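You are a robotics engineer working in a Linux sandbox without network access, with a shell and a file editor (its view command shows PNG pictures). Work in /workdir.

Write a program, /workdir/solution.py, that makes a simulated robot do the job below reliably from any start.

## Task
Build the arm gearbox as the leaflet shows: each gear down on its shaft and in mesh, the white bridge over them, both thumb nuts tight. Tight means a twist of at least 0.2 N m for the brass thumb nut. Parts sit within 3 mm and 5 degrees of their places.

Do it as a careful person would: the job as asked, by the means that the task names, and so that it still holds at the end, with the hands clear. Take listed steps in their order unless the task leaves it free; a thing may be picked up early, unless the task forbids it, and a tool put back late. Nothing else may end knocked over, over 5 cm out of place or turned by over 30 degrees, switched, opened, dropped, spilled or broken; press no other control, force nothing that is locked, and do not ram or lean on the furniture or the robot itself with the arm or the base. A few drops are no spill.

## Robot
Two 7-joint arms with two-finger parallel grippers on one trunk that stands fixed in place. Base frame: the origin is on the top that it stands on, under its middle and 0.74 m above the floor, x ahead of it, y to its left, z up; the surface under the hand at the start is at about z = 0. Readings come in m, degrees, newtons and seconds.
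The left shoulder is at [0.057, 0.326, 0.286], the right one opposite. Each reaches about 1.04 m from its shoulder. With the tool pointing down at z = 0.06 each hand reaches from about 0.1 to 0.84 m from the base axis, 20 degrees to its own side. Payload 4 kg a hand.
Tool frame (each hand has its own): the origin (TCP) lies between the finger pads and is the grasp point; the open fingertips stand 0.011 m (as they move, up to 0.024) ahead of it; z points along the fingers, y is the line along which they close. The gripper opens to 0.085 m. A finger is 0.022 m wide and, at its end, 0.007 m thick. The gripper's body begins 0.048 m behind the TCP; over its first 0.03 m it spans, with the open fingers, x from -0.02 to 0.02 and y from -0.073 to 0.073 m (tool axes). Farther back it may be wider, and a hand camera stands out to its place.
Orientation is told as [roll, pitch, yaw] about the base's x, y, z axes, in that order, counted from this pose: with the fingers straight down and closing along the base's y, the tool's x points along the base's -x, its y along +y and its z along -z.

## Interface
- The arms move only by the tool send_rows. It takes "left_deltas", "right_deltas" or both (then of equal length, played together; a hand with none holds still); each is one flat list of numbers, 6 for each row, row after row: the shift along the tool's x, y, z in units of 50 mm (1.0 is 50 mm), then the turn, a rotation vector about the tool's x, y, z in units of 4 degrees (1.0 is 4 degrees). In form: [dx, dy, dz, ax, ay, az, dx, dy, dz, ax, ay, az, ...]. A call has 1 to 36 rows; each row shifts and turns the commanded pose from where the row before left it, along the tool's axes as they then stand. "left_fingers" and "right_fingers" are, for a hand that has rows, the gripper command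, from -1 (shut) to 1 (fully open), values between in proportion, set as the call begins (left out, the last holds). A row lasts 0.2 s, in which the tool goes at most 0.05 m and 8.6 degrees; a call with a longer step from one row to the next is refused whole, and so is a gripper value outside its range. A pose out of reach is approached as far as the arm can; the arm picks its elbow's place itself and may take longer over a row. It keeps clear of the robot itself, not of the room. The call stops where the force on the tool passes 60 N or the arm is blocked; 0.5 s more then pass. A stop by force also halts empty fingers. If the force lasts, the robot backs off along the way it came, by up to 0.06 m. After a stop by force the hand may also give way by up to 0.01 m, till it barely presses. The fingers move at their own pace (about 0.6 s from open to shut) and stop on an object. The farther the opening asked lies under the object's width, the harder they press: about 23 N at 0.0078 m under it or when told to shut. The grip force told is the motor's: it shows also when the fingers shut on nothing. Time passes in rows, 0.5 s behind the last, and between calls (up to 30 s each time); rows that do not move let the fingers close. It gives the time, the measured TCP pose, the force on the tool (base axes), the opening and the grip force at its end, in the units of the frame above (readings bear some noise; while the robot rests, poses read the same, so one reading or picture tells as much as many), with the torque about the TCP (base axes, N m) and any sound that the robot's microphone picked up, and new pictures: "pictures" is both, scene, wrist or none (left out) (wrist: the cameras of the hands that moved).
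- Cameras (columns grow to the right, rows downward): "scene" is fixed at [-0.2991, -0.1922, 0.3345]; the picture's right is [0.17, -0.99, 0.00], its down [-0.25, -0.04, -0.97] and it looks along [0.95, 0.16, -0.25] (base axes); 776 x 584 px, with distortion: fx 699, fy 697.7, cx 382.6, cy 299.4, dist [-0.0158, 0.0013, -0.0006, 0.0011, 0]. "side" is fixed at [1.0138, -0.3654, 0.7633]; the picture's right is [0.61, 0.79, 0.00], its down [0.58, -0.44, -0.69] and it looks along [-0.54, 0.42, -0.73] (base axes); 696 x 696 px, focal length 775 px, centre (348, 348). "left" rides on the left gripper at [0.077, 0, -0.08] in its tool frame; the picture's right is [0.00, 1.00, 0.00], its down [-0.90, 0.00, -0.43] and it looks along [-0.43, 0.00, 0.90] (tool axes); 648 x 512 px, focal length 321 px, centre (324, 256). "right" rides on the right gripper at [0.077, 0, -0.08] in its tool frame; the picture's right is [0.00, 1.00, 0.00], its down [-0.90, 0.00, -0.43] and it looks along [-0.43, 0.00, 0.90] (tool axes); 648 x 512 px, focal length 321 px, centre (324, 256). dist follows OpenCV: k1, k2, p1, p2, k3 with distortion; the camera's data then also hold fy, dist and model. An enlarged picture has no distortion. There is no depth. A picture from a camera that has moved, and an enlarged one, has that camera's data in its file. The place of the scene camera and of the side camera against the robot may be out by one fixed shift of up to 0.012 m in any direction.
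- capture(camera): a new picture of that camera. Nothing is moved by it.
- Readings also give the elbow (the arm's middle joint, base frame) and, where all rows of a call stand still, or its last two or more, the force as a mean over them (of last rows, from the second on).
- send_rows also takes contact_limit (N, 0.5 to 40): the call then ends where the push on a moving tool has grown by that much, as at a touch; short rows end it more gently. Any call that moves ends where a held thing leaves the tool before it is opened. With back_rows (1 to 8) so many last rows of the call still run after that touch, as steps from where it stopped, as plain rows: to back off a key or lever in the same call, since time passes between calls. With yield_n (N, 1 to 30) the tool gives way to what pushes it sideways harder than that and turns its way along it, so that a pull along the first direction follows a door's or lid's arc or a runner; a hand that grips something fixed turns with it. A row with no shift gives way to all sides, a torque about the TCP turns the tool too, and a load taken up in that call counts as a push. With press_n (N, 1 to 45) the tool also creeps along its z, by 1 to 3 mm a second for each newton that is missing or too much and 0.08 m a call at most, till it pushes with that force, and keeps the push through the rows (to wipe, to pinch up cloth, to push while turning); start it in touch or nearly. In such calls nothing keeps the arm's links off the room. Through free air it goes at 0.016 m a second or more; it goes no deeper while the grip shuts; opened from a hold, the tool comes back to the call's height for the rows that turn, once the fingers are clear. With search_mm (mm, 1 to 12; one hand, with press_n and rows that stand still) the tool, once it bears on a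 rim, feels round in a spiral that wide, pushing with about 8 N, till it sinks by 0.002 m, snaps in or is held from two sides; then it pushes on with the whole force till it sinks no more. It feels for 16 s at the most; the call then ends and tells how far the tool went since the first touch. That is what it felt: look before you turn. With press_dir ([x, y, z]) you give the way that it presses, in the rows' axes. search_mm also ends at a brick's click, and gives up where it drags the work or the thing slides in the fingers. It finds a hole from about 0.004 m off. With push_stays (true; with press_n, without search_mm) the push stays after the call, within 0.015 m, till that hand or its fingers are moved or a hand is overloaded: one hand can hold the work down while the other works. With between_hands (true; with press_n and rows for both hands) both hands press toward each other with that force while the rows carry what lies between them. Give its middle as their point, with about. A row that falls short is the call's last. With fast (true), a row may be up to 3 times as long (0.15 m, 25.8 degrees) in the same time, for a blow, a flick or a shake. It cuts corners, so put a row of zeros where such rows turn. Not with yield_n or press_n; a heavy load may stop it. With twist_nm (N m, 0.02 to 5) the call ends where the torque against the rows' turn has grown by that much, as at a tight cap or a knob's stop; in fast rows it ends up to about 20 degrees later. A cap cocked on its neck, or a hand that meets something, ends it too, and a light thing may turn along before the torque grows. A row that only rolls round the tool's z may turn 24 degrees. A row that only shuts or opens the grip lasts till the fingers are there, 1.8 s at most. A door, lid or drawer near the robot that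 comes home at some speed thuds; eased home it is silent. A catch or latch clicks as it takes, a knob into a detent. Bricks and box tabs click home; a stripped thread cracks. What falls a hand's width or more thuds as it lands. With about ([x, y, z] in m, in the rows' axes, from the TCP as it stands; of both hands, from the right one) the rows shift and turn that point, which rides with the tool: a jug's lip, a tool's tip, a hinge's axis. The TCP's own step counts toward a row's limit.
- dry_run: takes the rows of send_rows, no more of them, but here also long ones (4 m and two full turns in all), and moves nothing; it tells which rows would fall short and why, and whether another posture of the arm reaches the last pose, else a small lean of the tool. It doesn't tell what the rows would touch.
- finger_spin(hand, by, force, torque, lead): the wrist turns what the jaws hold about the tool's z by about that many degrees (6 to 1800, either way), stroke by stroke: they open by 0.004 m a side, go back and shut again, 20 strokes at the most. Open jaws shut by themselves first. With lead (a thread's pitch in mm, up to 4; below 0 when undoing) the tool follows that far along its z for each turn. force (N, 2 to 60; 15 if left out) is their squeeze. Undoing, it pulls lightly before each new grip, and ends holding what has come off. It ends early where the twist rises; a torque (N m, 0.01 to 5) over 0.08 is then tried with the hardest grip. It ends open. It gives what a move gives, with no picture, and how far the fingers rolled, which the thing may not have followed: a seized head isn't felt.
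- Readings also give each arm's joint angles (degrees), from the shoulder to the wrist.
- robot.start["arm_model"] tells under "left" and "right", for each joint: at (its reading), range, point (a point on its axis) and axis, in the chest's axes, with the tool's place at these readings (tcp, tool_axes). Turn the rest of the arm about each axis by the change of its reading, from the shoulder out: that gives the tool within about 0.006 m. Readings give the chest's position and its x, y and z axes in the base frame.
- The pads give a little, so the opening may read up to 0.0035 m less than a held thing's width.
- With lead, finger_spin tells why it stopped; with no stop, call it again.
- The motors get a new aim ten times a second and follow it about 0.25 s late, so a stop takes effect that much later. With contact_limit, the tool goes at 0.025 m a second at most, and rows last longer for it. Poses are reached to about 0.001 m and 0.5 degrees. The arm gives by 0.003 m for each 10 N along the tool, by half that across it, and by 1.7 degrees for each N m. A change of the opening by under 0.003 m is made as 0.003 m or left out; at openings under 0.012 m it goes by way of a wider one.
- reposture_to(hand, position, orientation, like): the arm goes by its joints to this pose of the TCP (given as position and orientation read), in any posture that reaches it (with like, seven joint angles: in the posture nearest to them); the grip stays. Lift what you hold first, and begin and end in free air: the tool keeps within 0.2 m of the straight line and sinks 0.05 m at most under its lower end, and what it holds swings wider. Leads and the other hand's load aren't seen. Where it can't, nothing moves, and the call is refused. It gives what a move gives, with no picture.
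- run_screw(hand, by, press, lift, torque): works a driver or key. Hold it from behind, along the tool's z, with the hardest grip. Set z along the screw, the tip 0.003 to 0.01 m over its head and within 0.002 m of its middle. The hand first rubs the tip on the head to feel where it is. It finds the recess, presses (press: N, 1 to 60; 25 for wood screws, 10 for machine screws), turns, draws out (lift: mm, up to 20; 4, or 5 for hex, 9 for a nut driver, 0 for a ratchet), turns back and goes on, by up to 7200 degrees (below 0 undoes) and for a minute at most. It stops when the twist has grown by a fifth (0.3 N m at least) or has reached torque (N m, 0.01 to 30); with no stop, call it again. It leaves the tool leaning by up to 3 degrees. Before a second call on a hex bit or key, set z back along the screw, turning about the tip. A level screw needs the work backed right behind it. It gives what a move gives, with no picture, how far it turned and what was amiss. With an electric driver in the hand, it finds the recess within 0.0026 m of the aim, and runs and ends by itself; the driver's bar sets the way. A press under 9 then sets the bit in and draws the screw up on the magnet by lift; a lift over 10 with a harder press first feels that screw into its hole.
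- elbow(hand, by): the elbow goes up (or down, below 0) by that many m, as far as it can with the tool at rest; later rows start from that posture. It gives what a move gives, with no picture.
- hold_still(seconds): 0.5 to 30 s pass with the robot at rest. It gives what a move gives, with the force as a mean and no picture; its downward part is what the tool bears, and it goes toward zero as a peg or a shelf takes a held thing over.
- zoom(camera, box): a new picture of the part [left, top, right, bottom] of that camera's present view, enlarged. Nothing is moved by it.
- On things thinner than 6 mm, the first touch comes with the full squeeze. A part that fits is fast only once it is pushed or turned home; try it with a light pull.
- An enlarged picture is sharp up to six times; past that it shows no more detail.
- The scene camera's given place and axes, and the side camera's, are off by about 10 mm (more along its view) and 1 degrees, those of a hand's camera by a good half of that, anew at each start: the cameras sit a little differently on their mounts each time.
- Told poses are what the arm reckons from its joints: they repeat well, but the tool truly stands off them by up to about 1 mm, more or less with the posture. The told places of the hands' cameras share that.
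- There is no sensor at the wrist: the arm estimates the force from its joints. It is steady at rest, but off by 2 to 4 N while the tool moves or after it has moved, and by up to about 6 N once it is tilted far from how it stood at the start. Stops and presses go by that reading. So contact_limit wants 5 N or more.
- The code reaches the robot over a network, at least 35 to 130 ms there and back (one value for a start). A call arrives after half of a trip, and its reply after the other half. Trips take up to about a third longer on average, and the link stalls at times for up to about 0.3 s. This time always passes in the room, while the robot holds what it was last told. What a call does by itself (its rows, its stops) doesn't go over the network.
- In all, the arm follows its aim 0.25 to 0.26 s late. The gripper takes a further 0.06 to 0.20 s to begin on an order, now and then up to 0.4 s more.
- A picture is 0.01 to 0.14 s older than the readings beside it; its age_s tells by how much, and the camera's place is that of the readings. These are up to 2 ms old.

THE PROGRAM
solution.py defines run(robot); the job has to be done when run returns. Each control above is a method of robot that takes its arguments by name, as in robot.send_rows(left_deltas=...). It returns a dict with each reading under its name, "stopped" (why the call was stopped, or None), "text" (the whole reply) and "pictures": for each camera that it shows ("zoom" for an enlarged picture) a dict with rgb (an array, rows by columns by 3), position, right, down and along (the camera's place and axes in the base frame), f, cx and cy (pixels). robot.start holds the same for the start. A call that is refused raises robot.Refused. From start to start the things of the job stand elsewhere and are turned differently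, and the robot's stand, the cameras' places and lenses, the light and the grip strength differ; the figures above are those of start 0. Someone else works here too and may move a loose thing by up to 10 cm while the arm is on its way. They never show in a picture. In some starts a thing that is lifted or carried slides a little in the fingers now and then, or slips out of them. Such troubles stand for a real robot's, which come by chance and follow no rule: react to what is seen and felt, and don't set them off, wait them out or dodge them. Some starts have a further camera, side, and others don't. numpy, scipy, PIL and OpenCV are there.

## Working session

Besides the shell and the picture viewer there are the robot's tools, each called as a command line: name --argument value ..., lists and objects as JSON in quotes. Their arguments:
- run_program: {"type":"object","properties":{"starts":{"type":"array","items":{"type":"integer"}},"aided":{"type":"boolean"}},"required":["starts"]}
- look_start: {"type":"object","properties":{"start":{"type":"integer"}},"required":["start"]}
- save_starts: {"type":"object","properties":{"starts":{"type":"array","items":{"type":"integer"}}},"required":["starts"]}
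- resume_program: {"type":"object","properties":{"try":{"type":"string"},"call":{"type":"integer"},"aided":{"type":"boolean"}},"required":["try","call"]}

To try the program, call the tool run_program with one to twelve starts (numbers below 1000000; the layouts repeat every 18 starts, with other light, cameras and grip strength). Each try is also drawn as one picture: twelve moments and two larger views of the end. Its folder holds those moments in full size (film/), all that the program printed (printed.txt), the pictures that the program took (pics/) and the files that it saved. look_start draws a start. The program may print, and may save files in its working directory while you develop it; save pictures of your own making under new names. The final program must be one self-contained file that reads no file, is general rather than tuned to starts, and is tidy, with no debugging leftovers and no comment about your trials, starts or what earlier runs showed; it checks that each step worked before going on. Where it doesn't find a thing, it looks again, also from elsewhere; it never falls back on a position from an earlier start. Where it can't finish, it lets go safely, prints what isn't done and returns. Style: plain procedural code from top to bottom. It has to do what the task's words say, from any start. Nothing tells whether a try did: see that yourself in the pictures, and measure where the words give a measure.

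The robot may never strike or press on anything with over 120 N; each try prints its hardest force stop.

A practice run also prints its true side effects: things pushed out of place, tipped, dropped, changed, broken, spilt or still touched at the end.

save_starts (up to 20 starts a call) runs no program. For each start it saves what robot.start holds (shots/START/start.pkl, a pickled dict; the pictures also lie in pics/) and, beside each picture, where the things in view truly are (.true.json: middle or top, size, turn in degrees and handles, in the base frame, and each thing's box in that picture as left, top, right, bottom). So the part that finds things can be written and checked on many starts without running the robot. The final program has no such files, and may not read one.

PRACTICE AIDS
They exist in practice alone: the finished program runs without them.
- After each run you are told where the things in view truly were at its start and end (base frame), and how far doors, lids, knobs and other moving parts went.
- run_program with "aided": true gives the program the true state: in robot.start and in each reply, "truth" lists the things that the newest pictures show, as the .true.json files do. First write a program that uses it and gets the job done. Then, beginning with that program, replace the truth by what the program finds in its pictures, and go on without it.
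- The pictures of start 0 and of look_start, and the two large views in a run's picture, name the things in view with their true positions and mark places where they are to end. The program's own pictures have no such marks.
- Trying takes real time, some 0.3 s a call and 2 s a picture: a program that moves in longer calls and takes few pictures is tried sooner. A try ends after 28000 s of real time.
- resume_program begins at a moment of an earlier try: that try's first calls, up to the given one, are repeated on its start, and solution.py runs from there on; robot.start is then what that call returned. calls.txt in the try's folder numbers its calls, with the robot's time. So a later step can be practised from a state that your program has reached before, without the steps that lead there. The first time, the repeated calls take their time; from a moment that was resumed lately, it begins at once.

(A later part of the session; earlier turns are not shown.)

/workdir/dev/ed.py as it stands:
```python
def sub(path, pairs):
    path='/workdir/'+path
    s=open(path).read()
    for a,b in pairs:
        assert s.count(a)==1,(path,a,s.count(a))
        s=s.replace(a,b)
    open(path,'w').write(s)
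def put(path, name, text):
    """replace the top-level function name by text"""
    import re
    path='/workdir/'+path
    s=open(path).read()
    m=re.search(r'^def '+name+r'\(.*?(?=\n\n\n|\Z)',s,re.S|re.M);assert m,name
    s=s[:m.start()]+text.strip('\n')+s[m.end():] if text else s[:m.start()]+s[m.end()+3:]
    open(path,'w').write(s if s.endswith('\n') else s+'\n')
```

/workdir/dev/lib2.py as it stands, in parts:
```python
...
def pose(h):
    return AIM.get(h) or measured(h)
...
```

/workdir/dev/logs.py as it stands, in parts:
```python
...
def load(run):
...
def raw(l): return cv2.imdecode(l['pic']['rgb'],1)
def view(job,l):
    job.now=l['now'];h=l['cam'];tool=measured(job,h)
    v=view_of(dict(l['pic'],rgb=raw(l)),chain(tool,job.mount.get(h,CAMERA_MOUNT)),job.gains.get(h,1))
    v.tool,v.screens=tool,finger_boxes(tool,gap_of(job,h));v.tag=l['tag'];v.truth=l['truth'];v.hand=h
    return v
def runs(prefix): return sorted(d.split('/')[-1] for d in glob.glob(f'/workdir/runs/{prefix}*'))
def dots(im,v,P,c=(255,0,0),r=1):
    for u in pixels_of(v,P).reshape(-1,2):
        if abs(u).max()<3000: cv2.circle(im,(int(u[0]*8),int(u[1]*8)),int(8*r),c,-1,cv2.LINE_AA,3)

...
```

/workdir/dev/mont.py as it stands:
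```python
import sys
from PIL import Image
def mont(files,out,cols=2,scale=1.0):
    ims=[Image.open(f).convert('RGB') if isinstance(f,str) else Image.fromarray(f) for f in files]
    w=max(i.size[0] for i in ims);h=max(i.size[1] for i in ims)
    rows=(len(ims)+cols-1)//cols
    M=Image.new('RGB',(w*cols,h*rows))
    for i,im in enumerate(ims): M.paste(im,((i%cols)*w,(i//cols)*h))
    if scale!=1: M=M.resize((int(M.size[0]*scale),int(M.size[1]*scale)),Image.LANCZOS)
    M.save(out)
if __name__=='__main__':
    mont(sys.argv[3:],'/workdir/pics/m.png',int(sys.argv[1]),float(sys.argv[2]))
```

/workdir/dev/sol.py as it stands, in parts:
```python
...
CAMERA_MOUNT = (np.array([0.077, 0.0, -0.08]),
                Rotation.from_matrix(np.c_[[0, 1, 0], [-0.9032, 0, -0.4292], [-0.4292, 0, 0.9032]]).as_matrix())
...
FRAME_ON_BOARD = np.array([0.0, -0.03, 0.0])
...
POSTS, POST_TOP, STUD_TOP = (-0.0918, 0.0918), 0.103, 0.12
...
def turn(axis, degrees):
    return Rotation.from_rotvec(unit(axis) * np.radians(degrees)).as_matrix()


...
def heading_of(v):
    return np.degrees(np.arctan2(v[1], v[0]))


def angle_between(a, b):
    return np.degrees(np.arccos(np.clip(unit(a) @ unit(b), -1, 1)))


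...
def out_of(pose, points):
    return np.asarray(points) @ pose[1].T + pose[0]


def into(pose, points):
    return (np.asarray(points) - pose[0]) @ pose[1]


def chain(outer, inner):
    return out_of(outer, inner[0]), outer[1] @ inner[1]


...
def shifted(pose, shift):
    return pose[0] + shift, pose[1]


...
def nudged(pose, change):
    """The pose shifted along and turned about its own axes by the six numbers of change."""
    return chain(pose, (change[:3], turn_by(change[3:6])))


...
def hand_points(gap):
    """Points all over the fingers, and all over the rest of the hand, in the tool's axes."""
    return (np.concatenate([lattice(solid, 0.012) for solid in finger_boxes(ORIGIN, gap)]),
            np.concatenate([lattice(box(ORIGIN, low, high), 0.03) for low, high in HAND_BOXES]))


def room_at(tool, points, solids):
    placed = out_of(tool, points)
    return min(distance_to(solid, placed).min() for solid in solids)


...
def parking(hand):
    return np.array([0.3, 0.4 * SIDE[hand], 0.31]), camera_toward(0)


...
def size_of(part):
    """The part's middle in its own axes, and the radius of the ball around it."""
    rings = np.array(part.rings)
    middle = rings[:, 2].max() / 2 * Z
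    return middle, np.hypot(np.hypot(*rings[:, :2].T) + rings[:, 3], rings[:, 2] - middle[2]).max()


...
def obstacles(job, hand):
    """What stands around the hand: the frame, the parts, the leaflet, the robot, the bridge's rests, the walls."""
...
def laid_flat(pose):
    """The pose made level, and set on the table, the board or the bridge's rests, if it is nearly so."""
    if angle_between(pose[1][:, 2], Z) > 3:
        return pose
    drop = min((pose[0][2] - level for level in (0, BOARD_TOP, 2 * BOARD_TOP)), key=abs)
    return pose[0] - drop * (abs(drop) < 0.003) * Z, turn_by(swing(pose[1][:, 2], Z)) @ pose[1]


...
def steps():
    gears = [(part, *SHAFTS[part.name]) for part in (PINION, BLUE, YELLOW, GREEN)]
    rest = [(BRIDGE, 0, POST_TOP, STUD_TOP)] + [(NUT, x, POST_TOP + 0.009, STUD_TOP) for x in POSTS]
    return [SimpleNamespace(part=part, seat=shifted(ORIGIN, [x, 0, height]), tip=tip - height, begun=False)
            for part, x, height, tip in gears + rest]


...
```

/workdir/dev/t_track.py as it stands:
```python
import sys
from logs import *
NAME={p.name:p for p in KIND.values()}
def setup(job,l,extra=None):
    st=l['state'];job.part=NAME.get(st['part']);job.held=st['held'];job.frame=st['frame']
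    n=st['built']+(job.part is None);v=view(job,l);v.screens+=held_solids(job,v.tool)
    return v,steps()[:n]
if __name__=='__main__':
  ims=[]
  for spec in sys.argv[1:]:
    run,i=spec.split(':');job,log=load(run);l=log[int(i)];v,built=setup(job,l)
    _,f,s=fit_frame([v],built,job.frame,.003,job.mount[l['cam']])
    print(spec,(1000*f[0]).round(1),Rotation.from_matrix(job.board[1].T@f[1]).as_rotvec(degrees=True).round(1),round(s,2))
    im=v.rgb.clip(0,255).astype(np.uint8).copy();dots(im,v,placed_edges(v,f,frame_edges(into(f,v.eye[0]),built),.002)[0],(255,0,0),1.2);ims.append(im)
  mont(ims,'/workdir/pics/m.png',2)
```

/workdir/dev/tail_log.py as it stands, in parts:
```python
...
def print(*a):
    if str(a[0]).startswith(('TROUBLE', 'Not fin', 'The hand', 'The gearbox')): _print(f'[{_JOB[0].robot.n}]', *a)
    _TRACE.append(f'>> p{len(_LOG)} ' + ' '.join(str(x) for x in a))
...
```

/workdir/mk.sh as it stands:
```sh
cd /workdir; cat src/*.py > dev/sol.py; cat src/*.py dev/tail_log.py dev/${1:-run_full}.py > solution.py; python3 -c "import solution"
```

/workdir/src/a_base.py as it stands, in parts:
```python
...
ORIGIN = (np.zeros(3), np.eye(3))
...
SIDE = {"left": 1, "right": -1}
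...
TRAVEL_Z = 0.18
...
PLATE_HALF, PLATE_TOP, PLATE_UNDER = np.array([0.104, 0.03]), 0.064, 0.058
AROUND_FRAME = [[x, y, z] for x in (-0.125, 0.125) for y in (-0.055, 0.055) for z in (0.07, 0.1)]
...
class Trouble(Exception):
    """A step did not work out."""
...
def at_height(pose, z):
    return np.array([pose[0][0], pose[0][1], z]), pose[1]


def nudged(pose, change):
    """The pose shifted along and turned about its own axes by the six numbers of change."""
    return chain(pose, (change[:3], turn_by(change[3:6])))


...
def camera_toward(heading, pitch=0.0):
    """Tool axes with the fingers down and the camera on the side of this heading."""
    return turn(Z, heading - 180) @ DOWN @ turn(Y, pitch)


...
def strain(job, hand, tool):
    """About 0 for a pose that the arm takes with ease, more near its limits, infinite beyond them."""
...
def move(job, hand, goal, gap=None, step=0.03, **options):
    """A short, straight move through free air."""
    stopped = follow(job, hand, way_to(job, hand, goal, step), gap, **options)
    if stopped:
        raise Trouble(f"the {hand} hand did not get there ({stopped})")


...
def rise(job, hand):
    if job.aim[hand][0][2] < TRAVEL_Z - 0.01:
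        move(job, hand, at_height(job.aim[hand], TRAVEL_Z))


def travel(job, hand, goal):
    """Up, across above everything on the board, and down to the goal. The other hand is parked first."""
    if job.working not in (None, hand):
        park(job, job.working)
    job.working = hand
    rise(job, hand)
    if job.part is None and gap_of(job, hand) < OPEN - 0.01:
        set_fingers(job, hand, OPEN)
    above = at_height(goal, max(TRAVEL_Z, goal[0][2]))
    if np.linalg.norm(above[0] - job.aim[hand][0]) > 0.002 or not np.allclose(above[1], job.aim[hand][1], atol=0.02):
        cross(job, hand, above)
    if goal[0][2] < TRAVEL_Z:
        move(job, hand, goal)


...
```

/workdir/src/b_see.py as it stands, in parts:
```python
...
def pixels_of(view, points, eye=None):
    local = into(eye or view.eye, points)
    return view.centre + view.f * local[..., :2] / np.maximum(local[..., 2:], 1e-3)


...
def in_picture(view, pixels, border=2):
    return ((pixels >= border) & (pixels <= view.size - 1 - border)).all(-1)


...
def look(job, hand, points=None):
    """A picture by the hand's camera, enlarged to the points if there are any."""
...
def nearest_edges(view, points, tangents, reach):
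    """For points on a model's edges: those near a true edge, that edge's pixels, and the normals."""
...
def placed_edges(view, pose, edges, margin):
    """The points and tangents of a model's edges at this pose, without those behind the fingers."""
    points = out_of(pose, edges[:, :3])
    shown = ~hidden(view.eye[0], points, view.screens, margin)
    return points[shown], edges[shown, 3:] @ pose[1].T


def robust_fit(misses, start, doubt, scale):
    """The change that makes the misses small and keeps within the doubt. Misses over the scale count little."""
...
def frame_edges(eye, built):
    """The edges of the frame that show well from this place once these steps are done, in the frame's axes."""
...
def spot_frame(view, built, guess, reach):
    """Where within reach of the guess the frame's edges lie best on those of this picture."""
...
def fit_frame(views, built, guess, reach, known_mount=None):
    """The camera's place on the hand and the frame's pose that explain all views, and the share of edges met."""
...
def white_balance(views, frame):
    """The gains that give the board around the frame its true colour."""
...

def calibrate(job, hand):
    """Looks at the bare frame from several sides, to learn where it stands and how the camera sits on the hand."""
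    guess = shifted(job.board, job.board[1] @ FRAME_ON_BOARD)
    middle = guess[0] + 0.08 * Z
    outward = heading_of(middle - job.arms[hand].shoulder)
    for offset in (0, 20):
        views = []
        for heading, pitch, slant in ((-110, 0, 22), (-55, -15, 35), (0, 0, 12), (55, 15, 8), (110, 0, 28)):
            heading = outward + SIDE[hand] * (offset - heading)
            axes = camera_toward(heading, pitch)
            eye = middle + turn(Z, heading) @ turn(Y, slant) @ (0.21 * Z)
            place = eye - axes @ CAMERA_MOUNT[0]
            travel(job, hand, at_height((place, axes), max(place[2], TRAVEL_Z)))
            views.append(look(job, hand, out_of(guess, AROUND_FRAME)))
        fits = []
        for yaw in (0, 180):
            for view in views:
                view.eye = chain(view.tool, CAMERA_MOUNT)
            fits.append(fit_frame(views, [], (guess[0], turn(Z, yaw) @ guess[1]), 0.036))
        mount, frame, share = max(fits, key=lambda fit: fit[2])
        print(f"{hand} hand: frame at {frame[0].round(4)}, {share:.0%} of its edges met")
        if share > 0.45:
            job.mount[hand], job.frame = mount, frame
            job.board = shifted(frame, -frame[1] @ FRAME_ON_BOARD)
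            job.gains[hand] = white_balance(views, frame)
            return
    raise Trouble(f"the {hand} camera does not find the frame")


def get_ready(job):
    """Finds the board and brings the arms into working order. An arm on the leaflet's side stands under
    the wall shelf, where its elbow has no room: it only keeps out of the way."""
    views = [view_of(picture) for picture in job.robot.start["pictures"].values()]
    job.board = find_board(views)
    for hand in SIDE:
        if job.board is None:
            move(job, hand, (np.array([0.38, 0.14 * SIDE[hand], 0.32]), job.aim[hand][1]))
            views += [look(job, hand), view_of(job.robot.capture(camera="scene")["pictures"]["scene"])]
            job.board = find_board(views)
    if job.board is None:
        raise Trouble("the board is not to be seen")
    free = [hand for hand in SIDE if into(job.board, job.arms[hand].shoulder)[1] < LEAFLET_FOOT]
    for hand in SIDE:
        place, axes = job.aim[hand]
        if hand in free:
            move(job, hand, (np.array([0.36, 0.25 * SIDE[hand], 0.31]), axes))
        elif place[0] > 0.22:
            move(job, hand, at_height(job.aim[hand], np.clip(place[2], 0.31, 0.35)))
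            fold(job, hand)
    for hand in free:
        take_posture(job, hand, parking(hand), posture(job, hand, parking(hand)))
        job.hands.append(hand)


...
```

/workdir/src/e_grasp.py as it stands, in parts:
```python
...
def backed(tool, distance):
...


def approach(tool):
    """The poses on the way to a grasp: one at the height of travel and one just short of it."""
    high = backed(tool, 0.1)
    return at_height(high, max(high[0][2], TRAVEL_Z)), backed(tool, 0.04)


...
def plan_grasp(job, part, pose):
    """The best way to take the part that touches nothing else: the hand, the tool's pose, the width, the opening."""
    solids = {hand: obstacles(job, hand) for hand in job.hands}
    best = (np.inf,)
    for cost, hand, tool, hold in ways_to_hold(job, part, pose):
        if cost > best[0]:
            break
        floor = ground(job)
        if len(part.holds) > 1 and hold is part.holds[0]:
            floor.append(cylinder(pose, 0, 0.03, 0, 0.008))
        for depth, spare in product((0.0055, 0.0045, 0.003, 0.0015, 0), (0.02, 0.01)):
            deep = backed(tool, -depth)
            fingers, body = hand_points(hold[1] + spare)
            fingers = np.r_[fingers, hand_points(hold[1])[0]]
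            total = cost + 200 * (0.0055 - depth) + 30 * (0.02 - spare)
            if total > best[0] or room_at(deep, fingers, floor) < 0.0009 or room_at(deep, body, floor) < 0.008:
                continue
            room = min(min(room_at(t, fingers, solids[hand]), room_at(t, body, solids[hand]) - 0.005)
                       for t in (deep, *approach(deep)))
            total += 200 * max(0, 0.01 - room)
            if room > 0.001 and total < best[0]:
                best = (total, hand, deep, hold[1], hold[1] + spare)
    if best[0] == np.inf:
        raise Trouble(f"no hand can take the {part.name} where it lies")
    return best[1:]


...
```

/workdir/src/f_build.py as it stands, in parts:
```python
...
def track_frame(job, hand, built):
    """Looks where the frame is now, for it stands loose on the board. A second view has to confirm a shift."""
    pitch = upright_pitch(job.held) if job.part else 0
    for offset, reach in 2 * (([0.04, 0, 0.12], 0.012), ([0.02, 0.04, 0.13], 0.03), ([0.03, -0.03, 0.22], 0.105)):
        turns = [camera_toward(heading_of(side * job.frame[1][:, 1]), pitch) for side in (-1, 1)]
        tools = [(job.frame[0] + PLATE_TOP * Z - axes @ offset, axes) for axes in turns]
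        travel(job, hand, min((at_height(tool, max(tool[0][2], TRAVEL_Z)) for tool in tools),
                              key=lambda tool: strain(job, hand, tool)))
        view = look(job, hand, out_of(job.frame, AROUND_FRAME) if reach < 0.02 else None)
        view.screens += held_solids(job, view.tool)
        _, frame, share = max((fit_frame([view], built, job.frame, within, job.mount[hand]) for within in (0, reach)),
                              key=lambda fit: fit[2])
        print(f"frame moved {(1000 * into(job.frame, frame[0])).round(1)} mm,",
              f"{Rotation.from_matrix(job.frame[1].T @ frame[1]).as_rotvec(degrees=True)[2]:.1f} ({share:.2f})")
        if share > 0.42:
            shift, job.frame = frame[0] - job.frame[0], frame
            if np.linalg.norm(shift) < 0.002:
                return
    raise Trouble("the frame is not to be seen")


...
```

run_program --starts '[7,10,11,13,14,15,16,17]' --aided true

```text
start 7: the program ran to its end; ended at 107 s after 40 calls; force stops 0; side effects: none; picture: runs/024_start7/film.png
truly, at the start (base frame, m): motor pinion middle [0.275, -0.328, 0.019], turned -80.0 degrees; blue double gear middle [0.185, 0.107, 0.015], turned -129.0 degrees; yellow double gear middle [0.33, -0.22, 0.019], turned -90.0 degrees; output gear middle [0.291, 0.298, 0.019], turned 160.0 degrees; shaft bridge middle [0.42, -0.255, 0.025], turned -90.0 degrees; brass thumb nut middle [0.435, 0.03, 0.017], turned 177.0 degrees; brass thumb nut middle [0.49, 0.227, 0.017], turned 167.0 degrees; gearbox leaflet middle [0.661, 0.07, 0.133], turned -91.0 degrees; gearbox frame middle [0.32, -0.03, 0.065], turned -90.0 degrees; gearbox board middle [0.35, -0.03, 0.01], turned -90.0 degrees
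truly, at the end (base frame, m): motor pinion middle [0.275, -0.328, 0.019], turned -80.0 degrees; blue double gear middle [0.185, 0.107, 0.015], turned -129.0 degrees; yellow double gear middle [0.33, -0.22, 0.019], turned -90.0 degrees; output gear middle [0.291, 0.298, 0.019], turned 160.0 degrees; shaft bridge middle [0.42, -0.255, 0.025], turned -90.0 degrees; brass thumb nut middle [0.435, 0.03, 0.017], turned 177.0 degrees; brass thumb nut middle [0.49, 0.227, 0.017], turned 167.0 degrees; gearbox frame middle [0.32, -0.03, 0.065], turned -90.0 degrees; gearbox board middle [0.35, -0.03, 0.01], turned -90.0 degrees; gearbox leaflet middle [0.661, 0.07, 0.133], turned -91.0 degrees
[36] Not finished, because the left camera does not find the frame. Not done: fitting the pinion, fitting the blue gear, fitting the yellow gear, fitting the green gear, fitting the bridge, fitting the thumb nut, fitting the thumb nut, tightening the thumb nuts.
CRASH TypeError("'NoneType' object is not subscriptable") ['persist', 'withdraw', 'recover', 'g', 'look_around', 'sightings', 'frame_solids', 'box', 'out_of']

start 10: the program ran to its end; ended at 1268 s after 602 calls; force stops 0; side effects: none; picture: runs/024_start10/film.png
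truly, at the start (base frame, m): motor pinion middle [0.683, -0.125, 0.019], turned 1.0 degrees; blue double gear middle [0.402, -0.121, 0.019], turned -99.0 degrees; yellow double gear middle [0.634, 0.146, 0.019], turned 22.0 degrees; output gear middle [0.269, 0.047, 0.019], turned 167.0 degrees; shaft bridge middle [0.755, 0.07, 0.025], turned 0.0 degrees; brass thumb nut middle [0.543, 0.148, 0.017], turned 167.0 degrees; brass thumb nut middle [0.285, 0.125, 0.017], turned -163.0 degrees; gearbox leaflet middle [0.55, 0.304, 0.133], turned -4.0 degrees; gearbox frame middle [0.53, -0.03, 0.065], turned 0.0 degrees; gearbox board middle [0.53, 0.0, 0.01], turned 0.0 degrees
truly, at the end (base frame, m): motor pinion middle [0.479, -0.029, 0.074], turned 164.0 degrees; blue double gear middle [0.513, -0.03, 0.074], turned -130.0 degrees; yellow double gear middle [0.547, -0.03, 0.084], turned -7.0 degrees; output gear middle [0.582, -0.03, 0.093], turned 109.0 degrees; shaft bridge middle [0.53, -0.03, 0.107], turned -1.0 degrees; brass thumb nut middle [0.438, -0.029, 0.119], turned -160.0 degrees; brass thumb nut middle [0.622, -0.031, 0.119], turned -162.0 degrees; gearbox leaflet middle [0.55, 0.304, 0.133], turned -4.0 degrees
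[91] TROUBLE the blue gear has moved
[325] TROUBLE the right hand did not get there (stopped (right hand): the held thing left the tool; the commanded pose is now the measured one)
[347] TROUBLE the right hand did not get there (stopped in row 2 (right hand): the held thing left the tool; the commanded pose is now the measured one)
[595] The gearbox is built and both thumb nuts are tight.

start 11: the program ran to its end; ended at 1173 s after 516 calls; force stops 0; side effects: none; picture: runs/024_start11/film.png
truly, at the start (base frame, m): motor pinion middle [0.67, -0.13, 0.019], turned 157.0 degrees; blue double gear middle [0.389, -0.154, 0.018], turned -151.0 degrees; yellow double gear middle [0.644, 0.133, 0.019], turned 30.0 degrees; output gear middle [0.196, 0.044, 0.019], turned -9.0 degrees; shaft bridge middle [0.755, 0.07, 0.025], turned 0.0 degrees; brass thumb nut middle [0.403, 0.13, 0.017], turned -117.0 degrees; brass thumb nut middle [0.299, 0.102, 0.017], turned 168.0 degrees; gearbox leaflet middle [0.46, 0.303, 0.133], turned -3.0 degrees; gearbox frame middle [0.53, -0.03, 0.065], turned 0.0 degrees; gearbox board middle [0.53, 0.0, 0.01], turned 0.0 degrees
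truly, at the end (base frame, m): motor pinion middle [0.478, -0.03, 0.074], turned -74.0 degrees; blue double gear middle [0.513, -0.03, 0.074], turned 122.0 degrees; yellow double gear middle [0.547, -0.031, 0.084], turned -8.0 degrees; output gear middle [0.581, -0.031, 0.093], turned -86.0 degrees; shaft bridge middle [0.53, -0.031, 0.107], turned 0.0 degrees; brass thumb nut middle [0.438, -0.03, 0.119], turned -101.0 degrees; brass thumb nut middle [0.622, -0.031, 0.119], turned 170.0 degrees; gearbox leaflet middle [0.46, 0.303, 0.133], turned -3.0 degrees
[49] TROUBLE the pinion has moved
[509] The gearbox is built and both thumb nuts are tight.

start 13: the program ran to its end; ended at 1347 s after 627 calls; force stops 0; side effects: none; picture: runs/024_start13/film.png
truly, at the start (base frame, m): motor pinion middle [0.181, -0.053, 0.009], turned 105.0 degrees; blue double gear middle [0.173, 0.136, 0.009], turned -7.0 degrees; yellow double gear middle [0.46, 0.041, 0.019], turned -105.0 degrees; output gear middle [0.363, 0.31, 0.019], turned -83.0 degrees; shaft bridge middle [0.42, -0.255, 0.025], turned -90.0 degrees; brass thumb nut middle [0.45, 0.105, 0.017], turned 159.0 degrees; brass thumb nut middle [0.477, 0.214, 0.017], turned 116.0 degrees; gearbox frame middle [0.32, -0.03, 0.065], turned -90.0 degrees; gearbox leaflet middle [0.664, -0.009, 0.133], turned -90.0 degrees; gearbox board middle [0.35, -0.03, 0.01], turned -90.0 degrees
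truly, at the end (base frame, m): motor pinion middle [0.321, 0.022, 0.074], turned 164.0 degrees; blue double gear middle [0.321, -0.013, 0.074], turned -89.0 degrees; yellow double gear middle [0.32, -0.047, 0.084], turned -136.0 degrees; output gear middle [0.32, -0.081, 0.093], turned -178.0 degrees; shaft bridge middle [0.32, -0.03, 0.107], turned -90.0 degrees; brass thumb nut middle [0.321, 0.062, 0.119], turned -176.0 degrees; brass thumb nut middle [0.32, -0.122, 0.119], turned 102.0 degrees; blue t-shirt middle [0.366, 0.707, 0.032], its own corners (two of the hem, then the upper outer ends) [[0.345, 0.681, 0.001], [0.353, 0.744, 0.001], [0.344, 0.797, 0.001], [0.405, 0.672, 0.001]], the middle of its top edge [0.378, 0.727, 0.058], 18% lying open
[303] TROUBLE the right hand did not get there (stopped in row 4 (right hand): the held thing left the tool; the commanded pose is now the measured one)
[443] TROUBLE the left hand did not get there (stopped in row 1 (left hand): the held thing left the tool; the commanded pose is now the measured one)
[619] The gearbox is built and both thumb nuts are tight.

start 14: the program ran to its end; ended at 1283 s after 546 calls; force stops 0; side effects: none; picture: runs/024_start14/film.png
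truly, at the start (base frame, m): motor pinion middle [0.202, -0.128, 0.019], turned 89.0 degrees; blue double gear middle [0.218, 0.231, 0.019], turned 10.0 degrees; yellow double gear middle [0.509, -0.164, 0.016], turned -174.0 degrees; output gear middle [0.513, 0.298, 0.016], turned -4.0 degrees; shaft bridge middle [0.42, -0.205, 0.025], turned -90.0 degrees; brass thumb nut middle [0.428, 0.015, 0.017], turned 149.0 degrees; brass thumb nut middle [0.42, 0.265, 0.017], turned -90.0 degrees; gearbox frame middle [0.32, 0.02, 0.065], turned -90.0 degrees; gearbox board middle [0.35, 0.02, 0.01], turned -90.0 degrees; gearbox leaflet middle [0.665, 0.043, 0.133], turned -89.0 degrees
truly, at the end (base frame, m): motor pinion middle [0.322, 0.073, 0.074], turned 83.0 degrees; blue double gear middle [0.322, 0.039, 0.074], turned -15.0 degrees; yellow double gear middle [0.321, 0.004, 0.084], turned 101.0 degrees; output gear middle [0.321, -0.03, 0.093], turned 56.0 degrees; shaft bridge middle [0.321, 0.021, 0.107], turned -91.0 degrees; brass thumb nut middle [0.323, 0.113, 0.119], turned 179.0 degrees; brass thumb nut middle [0.32, -0.071, 0.119], turned -98.0 degrees
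[539] The gearbox is built and both thumb nuts are tight.

start 15: the program ran to its end; ended at 1196 s after 549 calls; force stops 0; side effects: none; picture: runs/024_start15/film.png
truly, at the start (base frame, m): motor pinion middle [0.224, -0.12, 0.019], turned 118.0 degrees; blue double gear middle [0.196, 0.1, 0.018], turned -60.0 degrees; yellow double gear middle [0.472, -0.092, 0.019], turned 80.0 degrees; output gear middle [0.319, 0.285, 0.019], turned 35.0 degrees; shaft bridge middle [0.42, -0.255, 0.025], turned -90.0 degrees; brass thumb nut middle [0.398, 0.115, 0.017], turned -48.0 degrees; brass thumb nut middle [0.496, 0.207, 0.017], turned -159.0 degrees; gearbox frame middle [0.32, -0.03, 0.065], turned -90.0 degrees; gearbox leaflet middle [0.662, -0.028, 0.133], turned -90.0 degrees; gearbox board middle [0.35, -0.03, 0.01], turned -90.0 degrees
truly, at the end (base frame, m): motor pinion middle [0.319, 0.021, 0.074], turned 108.0 degrees; blue double gear middle [0.319, -0.013, 0.074], turned -69.0 degrees; yellow double gear middle [0.319, -0.047, 0.084], turned 139.0 degrees; output gear middle [0.318, -0.082, 0.093], turned -37.0 degrees; shaft bridge middle [0.319, -0.03, 0.107], turned -91.0 degrees; brass thumb nut middle [0.32, 0.062, 0.119], turned -8.0 degrees; brass thumb nut middle [0.318, -0.122, 0.119], turned -126.0 degrees
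[73] TROUBLE the pinion has moved
[541] The gearbox is built and both thumb nuts are tight.

start 16: the program ran to its end; ended at 1311 s after 804 calls; force stops 0; side effects: none; picture: runs/024_start16/film.png
truly, at the start (base frame, m): motor pinion middle [0.154, -0.15, 0.019], turned 173.0 degrees; blue double gear middle [0.189, 0.207, 0.019], turned 167.0 degrees; yellow double gear middle [0.373, 0.028, 0.019], turned 130.0 degrees; output gear middle [0.323, 0.329, 0.019], turned 67.0 degrees; shaft bridge middle [0.37, -0.255, 0.025], turned -90.0 degrees; brass thumb nut middle [0.458, -0.004, 0.012], turned 23.0 degrees; brass thumb nut middle [0.37, 0.215, 0.017], turned -90.0 degrees; gearbox leaflet middle [0.603, -0.006, 0.133], turned -91.0 degrees; gearbox frame middle [0.27, -0.03, 0.065], turned -90.0 degrees; gearbox board middle [0.3, -0.03, 0.01], turned -90.0 degrees
truly, at the end (base frame, m): motor pinion middle [0.27, 0.022, 0.074], turned -7.0 degrees; blue double gear middle [0.27, -0.012, 0.074], turned 99.0 degrees; yellow double gear middle [0.27, -0.047, 0.084], turned -171.0 degrees; output gear middle [0.269, -0.081, 0.093], turned -25.0 degrees; shaft bridge middle [0.269, -0.029, 0.108], turned -90.0 degrees; brass thumb nut middle [0.488, -0.114, 0.007], turned 14.0 degrees; brass thumb nut middle [0.27, 0.063, 0.12], turned 166.0 degrees; blue t-shirt middle [0.316, 0.707, 0.032], its own corners (two of the hem, then the upper outer ends) [[0.295, 0.681, 0.001], [0.303, 0.744, 0.001], [0.294, 0.797, 0.001], [0.355, 0.672, 0.001]], the middle of its top edge [0.328, 0.727, 0.058], 18% lying open
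[249] TROUBLE the right hand did not get there (stopped in row 1 (right hand): the held thing left the tool; the commanded pose is now the measured one)
[389] TROUBLE the left hand did not get there (stopped in row 5 (left hand): the held thing left the tool; the commanded pose is now the measured one)
[404] TROUBLE no hand can take the thumb nut where it lies
[418] TROUBLE no hand can take the thumb nut where it lies
[432] TROUBLE no hand can take the thumb nut where it lies
[446] TROUBLE no hand can take the thumb nut where it lies
[460] TROUBLE no hand can take the thumb nut where it lies
[474] TROUBLE no hand can take the thumb nut where it lies
[488] TROUBLE no hand can take the thumb nut where it lies
[502] TROUBLE no hand can take the thumb nut where it lies
[516] TROUBLE no hand can take the thumb nut where it lies
[530] TROUBLE no hand can take the thumb nut where it lies
[544] TROUBLE no hand can take the thumb nut where it lies
[558] TROUBLE no hand can take the thumb nut where it lies
[572] TROUBLE no hand can take the thumb nut where it lies
[586] TROUBLE no hand can take the thumb nut where it lies
[600] TROUBLE no hand can take the thumb nut where it lies
[614] TROUBLE no hand can take the thumb nut where it lies
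[628] TROUBLE no hand can take the thumb nut where it lies
[642] TROUBLE no hand can take the thumb nut where it lies
[656] TROUBLE no hand can take the thumb nut where it lies
[670] TROUBLE no hand can take the thumb nut where it lies
[684] TROUBLE no hand can take the thumb nut where it lies
[698] TROUBLE no hand can take the thumb nut where it lies
[712] TROUBLE no hand can take the thumb nut where it lies
[726] TROUBLE no hand can take the thumb nut where it lies
[740] TROUBLE no hand can take the thumb nut where it lies
[754] TROUBLE no hand can take the thumb nut where it lies
[768] TROUBLE no hand can take the thumb nut where it lies
[782] TROUBLE no hand can take the thumb nut where it lies
[796] TROUBLE no hand can take the thumb nut where it lies
[796] Not finished, because the thumb nut could not be fitted. Not done: fitting the thumb nut, tightening the thumb nuts.

start 17: the program ran to its end; ended at 1327 s after 601 calls; force stops 0; side effects: none; picture: runs/024_start17/film.png
truly, at the start (base frame, m): motor pinion middle [0.279, -0.222, 0.019], turned 48.0 degrees; blue double gear middle [0.184, -0.101, 0.015], turned -73.0 degrees; yellow double gear middle [0.507, -0.078, 0.017], turned -98.0 degrees; output gear middle [0.376, 0.212, 0.019], turned 149.0 degrees; shaft bridge middle [0.42, -0.255, 0.025], turned -90.0 degrees; brass thumb nut middle [0.473, 0.048, 0.017], turned -151.0 degrees; brass thumb nut middle [0.466, 0.219, 0.017], turned 4.0 degrees; gearbox frame middle [0.32, -0.03, 0.065], turned -90.0 degrees; gearbox board middle [0.35, -0.03, 0.01], turned -90.0 degrees; gearbox leaflet middle [0.656, -0.067, 0.133], turned -89.0 degrees
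truly, at the end (base frame, m): motor pinion middle [0.32, 0.022, 0.074], turned 36.0 degrees; blue double gear middle [0.319, -0.013, 0.074], turned -24.0 degrees; yellow double gear middle [0.319, -0.047, 0.084], turned -179.0 degrees; output gear middle [0.318, -0.081, 0.093], turned 113.0 degrees; shaft bridge middle [0.319, -0.03, 0.107], turned -91.0 degrees; brass thumb nut middle [0.32, 0.062, 0.119], turned -100.0 degrees; brass thumb nut middle [0.318, -0.122, 0.119], turned -12.0 degrees
[209] TROUBLE the left hand did not get there (stopped (left hand): the held thing left the tool; the commanded pose is now the measured one)
[325] TROUBLE the right hand did not get there (stopped (right hand): the held thing left the tool; the commanded pose is now the measured one)
[344] TROUBLE the thumb nut has moved
[593] The gearbox is built and both thumb nuts are tight.
```

```bash
cd /workdir && python3 dev/stats.py 024
```

```text
024_start10 cal 68 track 26  pre p23bl00 search -1,-0,-20 spin 900 900 900 900 234S 222S 2S 2S pull 5,-,-,-,7,4,6,4 32.3 heard: thud
024_start11 cal 66 track 26  pre p13pi00 search spin 900 900 900 900 234S 222S 2S 2S pull 17,4,-,-,7,23,18,12 42.0
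024_start13 cal 63 66 track 26  hand p29bl41 search spin 900 900 900 900 215S 211S 2S 1S pull 16,-,10,-,7,-,-,- 25.5
024_start14 cal 61 65 track 26 1.2/-0.5/72 1.3/0.5/83 1.3/-1.5/96 exam p27bl73 search spin 900 900 900 900 430S 218S 2S 2S pull -,-,-,-,-,-,24,- 23.0
024_start15 cal 65 68 track 27 3.7/-1.5/98 insp p39bl68 pre p18pi00 search -7,-1,-3 spin 900 900 900 900 222S 234S 21S 2S pull 8,14,14,3,-,7,5,23 36.0
024_start16 cal 67 70 track 14  insp p43ye68 search spin 900 900 pull  heard: thud
024_start17 cal 63 66 track 27 1.2/0.4/74 2.1/-0.9/74 insp p33bl67 pre p83th00 exam p65br82 search -3,0,0 spin 900 900 900 900 215S 211S 105S 58S pull -,-,-,-,-,17,16,- 22.7 heard: thud
024_start7 cal 39 33 track 0  search spin pull 
```

```bash
cd /workdir/dev && cat > t_cal2.py <<'EOF'
import sys,time,pickle
from logs import *
d=pickle.load(open(f'/workdir/runs/{sys.argv[1]}/log.pkl','rb'));job=SimpleNamespace(**d['job']);log=d['log'];job.mount={}
L=[l for l in log if l['tag'].startswith('calib')];ims=[]
g=shifted(job.board,job.board[1]@FRAME_ON_BOARD);print(g[0],heading_of(g[1][:,0]))
for k in range(0,len(L),5):
    V=[view(job,l) for l in L[k:k+5]]
    print([(1000*spot_frame(v,[],g,.036)[0][:2]).round().tolist() for v in V])
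    m,f,s=fit_frame(V,[],g,.036)
    print((1000*f[0]).round(1),round(heading_of(f[1][:,0]),2),round(s,2),'dmount',(1000*(m[0]-CAMERA_MOUNT[0])).round(1),Rotation.from_matrix(CAMERA_MOUNT[1].T@m[1]).as_rotvec(degrees=True).round(2))
    if k==int(sys.argv[2]):
      for v in V:
        im=v.rgb.clip(0,255).astype(np.uint8).copy();dots(im,v,placed_edges(v,f,frame_edges(into(f,v.eye[0]),[]),.002)[0],(255,0,0),1.2);ims.append(cv2.resize(im,None,fx=.7,fy=.7,interpolation=cv2.INTER_AREA))
mont(ims+[0*ims[0]],'/workdir/pics/m.png',3)
EOF
python3 t_cal2.py 024_start7 0
```

```text
[ 0.315 -0.025  0.   ] -90.00000000027003
[[315.0, -40.0], [318.0, -31.0], [321.0, -28.0], [325.0, -26.0], [327.0, -29.0]]
[319.8 -30.9   0. ] -92.89 0.36 dmount [-1.1  5.3 14.8] [-0.35 -1.14  2.6 ]
[[315.0, -41.0], [318.0, -23.0], [319.0, -17.0], [316.0, -26.0], [324.0, -28.0]]
[320.2 -28.2   0. ] -92.29 0.3 dmount [-2.   2.3 11.3] [ 0.12 -0.16  1.95]
```

View /workdir/pics/m.png

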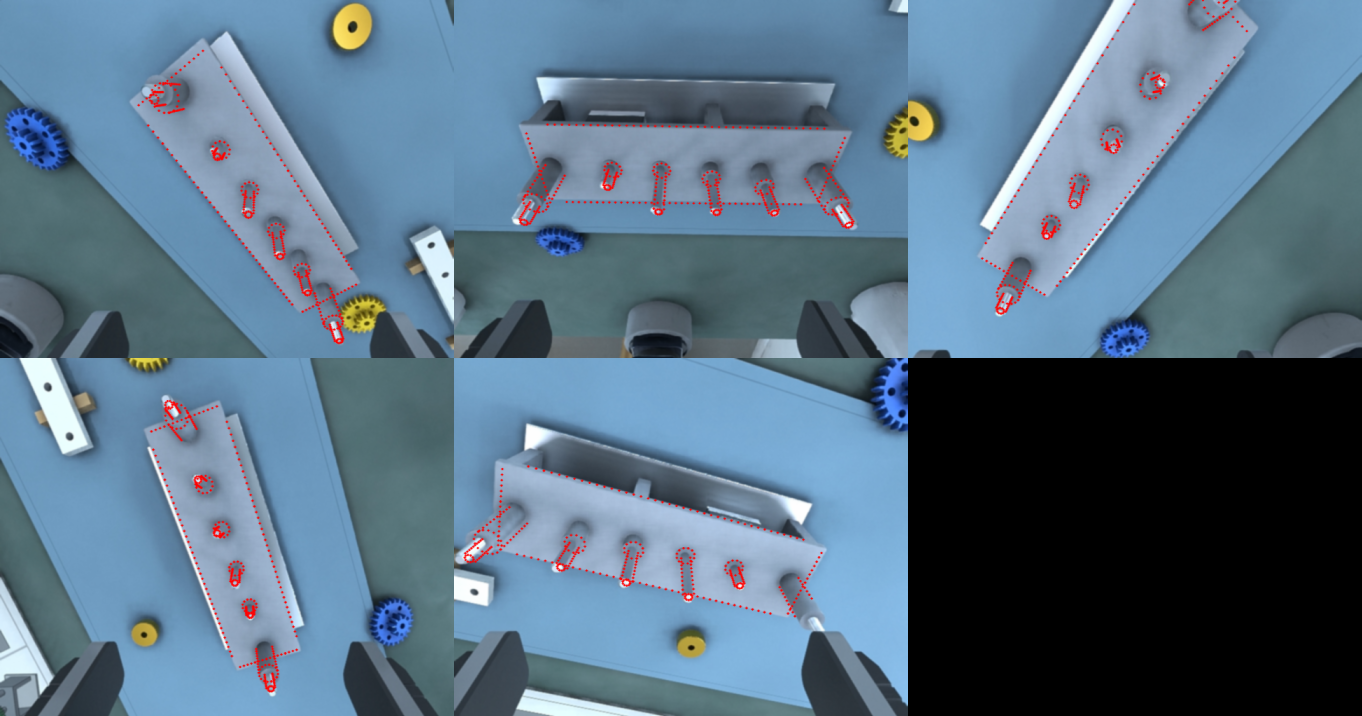

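```bash
cd /workdir/dev && cat > /tmp/e1.py <<'EOF'
import sys; sys.path.insert(0,'/workdir/dev')
from ed import *
put('src/b_see.py','fit_frame','''
def fit_frame(views, built, mount, guess, reach):
    """The camera's place on the hand and the frame's pose that explain all views, and the share of edges met.
    A single view leaves the camera's place as it is given."""
    def poses(change):
        return nudged(mount, change[:6] * several), nudged(guess, np.r_[change[6:8], 0, 0, 0, change[8]])

    def misses(change):
        camera, frame = poses(change)
        return np.concatenate([((pixels_of(view, out_of(frame, points), chain(view.tool, camera)) - pixels)
                                * normals).sum(1) for view, (points, pixels, normals) in zip(views, matches)])

    several, matches = len(views) > 1, []
    doubt = np.array([0.02, 0.02, 0.02, 0.03, 0.03, 0.03, 0.1, 0.1, 0.3])
    marks = np.repeat([[x, y, z] for x in POSTS for y, z in ((-0.03, 0.06), (0.03, 0.06), (0, 0.11))], 2, 0)
    for view in views:
        view.eye = chain(view.tool, mount)
        pixels = pixels_of(view, out_of(spot_frame(view, built, guess, reach), marks))
        matches.append((marks, pixels, np.tile(np.eye(2), (6, 1)) / 6))
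    change = robust_fit(misses, np.zeros(9), doubt, 3)
    for span in (10, 7, 5, 3, 2, 2) if several else (4, 3, 2, 2):
        camera, frame = poses(change)
        matches, count = [], 0
        for view in views:
            view.eye = chain(view.tool, camera)
            points, tangents = placed_edges(view, frame, frame_edges(into(frame, view.eye[0]), built), 0.002)
            count += in_picture(view, pixels_of(view, points)).sum()
            points, pixels, normals = nearest_edges(view, points, tangents, span)
            matches.append((into(frame, points), pixels, normals))
        change = robust_fit(misses, change, doubt, span / 4)
    return *poses(change), (np.abs(misses(change)) < 1).sum() / max(count, 100)
''')
sub('src/f_build.py',[('fit_frame([view], built, job.frame, within, job.mount[hand])','fit_frame([view], built, job.mount[hand], job.frame, within)')])
sub('dev/t_track.py',[("fit_frame([v],built,job.frame,.003,job.mount[l['cam']])","fit_frame([v],built,job.mount[l['cam']],job.frame,.003)")])
EOF
python3 /tmp/e1.py; sh ../mk.sh; python3 - <<'EOF'
from logs import *
import pickle,time
M={}
for r in runs('01')+runs('02'):
    try: j=pickle.load(open(f'/workdir/runs/{r}/log.pkl','rb'))['job']
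    except Exception: continue
    for h,m in (j or {}).get('mount',{}).items(): M[r[4:],h]=np.r_[1000*into(CAMERA_MOUNT,m[0]),Rotation.from_matrix(CAMERA_MOUNT[1].T@m[1]).as_rotvec(degrees=True)]
A=np.array(list(M.values()));print(len(A),A.mean(0).round(1),A.std(0).round(1),abs(A).max(0).round(1))
d=pickle.load(open(f'/workdir/runs/024_start7/log.pkl','rb'));job=SimpleNamespace(**d['job']);log=d['log']
g=shifted(job.board,job.board[1]@FRAME_ON_BOARD)
for k in (0,5):
  V=[view(job,l) for l in log[k:k+5]]
  for depth,yaw in ((0,0),(.012,0),(.024,0),(.024,180),(-.012,0)):
    m,f=nudged(CAMERA_MOUNT,np.array([0,0,depth,0,0,0])),(g[0],turn(Z,yaw)@g[1]);o=[];t=time.time()
    for reach in (.045,.012,.012):
        m,f,s=fit_frame(V,[],m,f,reach);o.append(round(float(s),2))
    print(k,depth,yaw,o,(1000*into(CAMERA_MOUNT,m[0])).round(1),(1000*f[0]).round(1),round(heading_of(f[1][:,0]),1),round(time.time()-t,1))
EOF
```

```text
39 [ 0.2  0.6  2.1 -0.2 -0.  -0.1] [2.9 2.9 6.3 0.4 0.4 0.4] [ 6.9  7.4 14.2  1.   0.9  1. ]
0 0 0 [0.37, 0.62, 0.63] [ 1.5 -6.6 19.1] [320.1 -29.8   0. ] -89.8 7.6
0 0.012 0 [0.63, 0.62, 0.62] [ 1.5 -6.7 19.1] [320.1 -29.8   0. ] -89.8 7.1
0 0.024 0 [0.63, 0.63, 0.63] [ 1.5 -6.6 19.1] [320.1 -29.8   0. ] -89.8 7.4
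0 0.024 180 [0.52, 0.52, 0.52] [ 1.4 -6.5 19.1] [320.1 -29.8   0. ] 90.2 7.5
0 -0.012 0 [0.2, 0.29, 0.63] [ 1.5 -6.7 19.1] [320.1 -29.8   0. ] -89.8 7.2
5 0 0 [0.31, 0.66, 0.66] [ 2.2 -6.9 19. ] [320. -30.   0.] -90.3 7.1
5 0.012 0 [0.66, 0.66, 0.66] [ 2.3 -6.8 19. ] [320. -30.   0.] -90.4 8.0
5 0.024 0 [0.66, 0.66, 0.66] [ 2.3 -6.9 19. ] [320. -30.   0.] -90.4 7.9
5 0.024 180 [0.55, 0.55, 0.55] [ 2.  -6.8 19.1] [320. -30.   0.] 89.7 7.4
5 -0.012 0 [0.18, 0.3, 0.66] [ 2.3 -6.9 19. ] [320. -30.   0.] -90.4 7.7
```

```bash
cd /workdir/dev && cat > /tmp/e1.py <<'EOF'
import sys; sys.path.insert(0,'/workdir/dev')
from ed import *
put('src/b_see.py','calibrate','''
def calibrate(job, hand):
    """Looks at the bare frame from several sides, to learn where it stands and how the camera sits on the hand."""
    middle = job.frame[0] + 0.08 * Z
    outward = heading_of(middle - job.arms[hand].shoulder)
    for offset, distance, first_reach in ((0, 0.21, 0.045), (20, 0.26, 0.12)):
        views, fits = [], []
        for heading, pitch, slant in ((-110, 0, 22), (-55, -15, 35), (0, 0, 12), (55, 15, 8), (110, 0, 28)):
            heading = outward + SIDE[hand] * (offset - heading)
            axes = camera_toward(heading, pitch)
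            place = middle + turn(Z, heading) @ turn(Y, slant) @ (distance * Z) - axes @ CAMERA_MOUNT[0]
            travel(job, hand, overhead((place, axes)))
            views.append(look(job, hand, None if offset else out_of(job.frame, AROUND_FRAME)))
        for depth in (-0.01, 0.01):
            mount, frame = nudged(CAMERA_MOUNT, np.r_[depth * Z, 0, 0, 0]), job.frame
            for reach, flip in ((first_reach, 0), (0.012, 0), (0.012, 180), (0.012, 180)):
                mount, frame, share = fit_frame(views, [], mount, (frame[0], turn(Z, flip) @ frame[1]), reach)
                fits.append((mount, frame, share))
        mount, frame, share = max(fits, key=lambda fit: fit[2])
        print(f"{hand} hand: frame at {frame[0].round(4)}, {share:.0%} of its edges met")
        if share > 0.45:
            job.mount[hand], job.frame, job.gains[hand] = mount, frame, white_balance(views, frame)
            board = shifted(frame, -frame[1] @ FRAME_ON_BOARD)
            if np.allclose(board[0], job.board[0], atol=0.045) and np.allclose(board[1], job.board[1], atol=0.1):
                job.board = board
            return
    raise Trouble(f"the {hand} camera does not find the frame")
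''')
sub('src/b_see.py',[('''        raise Trouble("the board is not to be seen")
''','''        raise Trouble("the board is not to be seen")
    job.frame = chain(job.board, shifted(ORIGIN, FRAME_ON_BOARD))
''')])
sub('src/a_base.py',[('def nudged(','''def overhead(pose):
    """The pose, raised to the height of travel if it lies lower."""
    return at_height(pose, max(pose[0][2], TRAVEL_Z))


def nudged('''),('above = at_height(goal, max(TRAVEL_Z, goal[0][2]))','above = overhead(goal)'),('move(job, hand, at_height(job.aim[hand], TRAVEL_Z))','move(job, hand, overhead(job.aim[hand]))')])
sub('src/e_grasp.py',[('''    high = backed(tool, 0.1)
    return at_height(high, max(high[0][2], TRAVEL_Z)), backed(tool, 0.04)''','''    return overhead(backed(tool, 0.1)), backed(tool, 0.04)''')])
sub('src/f_build.py',[('''        tools = [(job.frame[0] + PLATE_TOP * Z - axes @ offset, axes) for axes in turns]
        travel(job, hand, min((at_height(tool, max(tool[0][2], TRAVEL_Z)) for tool in tools),
                              key=lambda tool: strain(job, hand, tool)))
''','''        tools = [overhead((job.frame[0] + PLATE_TOP * Z - axes @ offset, axes)) for axes in turns]
        travel(job, hand, min(tools, key=lambda tool: strain(job, hand, tool)))
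''')])
EOF
python3 /tmp/e1.py; sh ../mk.sh; cat > slips.py <<'EOF'
import re,glob,sys,numpy as np
for f in sum([sorted(glob.glob(f'/workdir/runs/{p}*/trace.txt')) for p in sys.argv[1:]],[]):
    L=open(f).read().split('\n');t0=0;p0=None;last=None
    for i,l in enumerate(L):
        if l.startswith('#'): last=l
        if "_fingers': -1.0" in l: t0=float(re.search(r't=(\S+)',l)[1]);p0=np.array(eval(re.search(r' at (\[.*?\])',l)[1]))
        if 'TROUBLE' in l and ('left the tool' in l or 'slipped out' in l):
            p=np.array(eval(re.search(r' at (\[.*?\])',last)[1]));nx=[x for x in L[i:] if ', tilted' in x][:1]
            m=nx and re.search(r'p\d+ (.*) at \[(.*?)\], tilted (\d+)',nx[0]);q=m and np.array([float(x) for x in m[2].split()])
            print(f.split('/')[-2],last.split()[0],last.split()[3][:4],f"dt {float(re.search(r't=(\S+)',last)[1])-t0:.0f} way {np.linalg.norm((p-p0)[:2]):.2f} z {p[2]:.2f}",m and f"{m[1]} landed {np.linalg.norm((q-p)[:2]):.2f} from hand, {np.linalg.norm((q-p0)[:2]):.2f} from origin, tilt {m[3]}")
EOF
python3 slips.py 01 02
```

```text
017_start2 #72 repo dt 6 way 0.06 z 0.18 pinion landed 0.01 from hand, 0.05 from origin, tilt 0
017_start2 #363 send dt 2 way 0.00 z 0.17 thumb nut landed 0.01 from hand, 0.01 from origin, tilt 1
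018_start2 #77 repo dt 5 way 0.07 z 0.18 pinion landed 0.01 from hand, 0.06 from origin, tilt 0
018_start3 #361 send dt 1 way 0.00 z 0.06 thumb nut landed 0.00 from hand, 0.00 from origin, tilt 1
018_start3 #398 repo dt 6 way 0.11 z 0.18 thumb nut landed 0.00 from hand, 0.12 from origin, tilt 0
023_start2 #118 send dt 2 way 0.02 z 0.18 blue gear landed 0.01 from hand, 0.01 from origin, tilt 0
023_start2 #271 send dt 1 way 0.00 z 0.07 bridge landed 0.00 from hand, 0.00 from origin, tilt 1
023_start2 #336 send dt 2 way 0.00 z 0.17 thumb nut landed 0.02 from hand, 0.02 from origin, tilt 1
023_start2 #358 send dt 1 way 0.00 z 0.06 thumb nut landed 0.00 from hand, 0.00 from origin, tilt 1
024_start10 #325 repo dt 5 way 0.04 z 0.18 thumb nut landed 0.01 from hand, 0.03 from origin, tilt 0
024_start10 #347 send dt 2 way 0.00 z 0.06 thumb nut landed 0.00 from hand, 0.00 from origin, tilt 0
024_start13 #303 send dt 2 way 0.01 z 0.17 bridge landed 0.01 from hand, 0.01 from origin, tilt 1
024_start13 #443 send dt 2 way 0.00 z 0.06 thumb nut landed 0.00 from hand, 0.00 from origin, tilt 1
024_start16 #249 send dt 2 way 0.00 z 0.07 bridge landed 0.01 from hand, 0.00 from origin, tilt 1
024_start16 #389 send dt 3 way 0.02 z 0.18 thumb nut landed 0.09 from hand, 0.11 from origin, tilt 180
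024_start17 #209 repo dt 6 way 0.08 z 0.18 green gear landed 0.01 from hand, 0.07 from origin, tilt 0
024_start17 #325 repo dt 6 way 0.09 z 0.18 thumb nut landed 0.00 from hand, 0.09 from origin, tilt 1
```

```bash
cd /workdir/dev && cat > /tmp/e1.py <<'EOF'
import sys; sys.path.insert(0,'/workdir/dev')
from ed import *
sub('src/e_grasp.py',[('''            total += 200 * max(0, 0.01 - room)
            if room > 0.001 and total < best[0]:''','''            total += 200 * max(0, 0.01 - room) + (room < 0.001) * (6 - 500 * room)
            if room > -0.012 and total < best[0]:'''),
('''    """The best way to take the part that touches nothing else: the hand, the tool's pose, the width, the opening."""''',
'''    """The best way to take the part: the hand, the tool's pose, the width and the opening. What stands around
    is modelled generously, so the fingers may feel their way a little into it where there is no other way."""''')])
EOF
python3 /tmp/e1.py; sh ../mk.sh; cat > t_grasp.py <<'EOF'
import sys,time
from t_track import *
# t_grasp.py run:idx  (idx of the examine fit)
for spec in sys.argv[1:]:
    run,i=spec.split(':');job,log=load(run);l=log[int(i)];st=l['state'];f=l['fits'][0];part=NAME[f['part']];pose=laid_flat(f['pose'])
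    job.frame=st['frame'];job.built=steps()[:st['built']];job.working=l['cam'];job.part=None
    job.loose=[(NAME[n],q) for n,q in st['loose'] if NAME[n].colour!=part.colour or np.linalg.norm(q[0]-pose[0])>size_of(part)[1]+.003]
    for h in job.hands:
        if h!=job.working: job.aim[h]=parking(h)
    t=time.time()
    try:
        h,tool,w,o=plan_grasp(job,part,pose);F,B=hand_points(o)
        print(spec,part.name,into(job.board,pose[0]).round(3),round(angle_between(pose[1][:,2],Z)),h,tool[0].round(3),'z',tool[1][:,2].round(2),'y',tool[1][:,1].round(2),w,o,'room',round(room_at(tool,F,obstacles(job,h)),4),round(room_at(tool,B,obstacles(job,h)),4),round(time.time()-t,1))
    except Trouble as e: print(spec,e)
EOF
grep "tilted" ../runs/024_start16/trace.txt | sed -n '8,12p'
```

```text
>> p87 thumb nut at [ 0.4523 -0.0032  0.0068], tilted 49 (0.96)
>> p93 thumb nut at [ 0.4883 -0.114   0.0142], tilted 180 (0.95)
>> p98 thumb nut at [ 0.4883 -0.114   0.0142], tilted 180 (0.95)
>> p103 thumb nut at [ 0.4882 -0.114   0.0139], tilted 180 (0.95)
>> p108 thumb nut at [ 0.4882 -0.1139  0.0143], tilted 180 (0.94)
```

```bash
cd /workdir/dev && python3 t_grasp.py 024_start16:92; python3 - <<'EOF'
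from logs import *
job,log=load('024_start16')
mont([raw(log[i]) for i in (89,91)],'/workdir/pics/m.png',2)
EOF
```

```text
024_start16:92 thumb nut [0.084 0.188 0.014] 180 left [ 0.484 -0.114  0.028] z [ 0.18  0.02 -0.98] y [-0.08  1.    0.  ] 0.0265 0.0465 room -0.0018 0.0212 4.0
```

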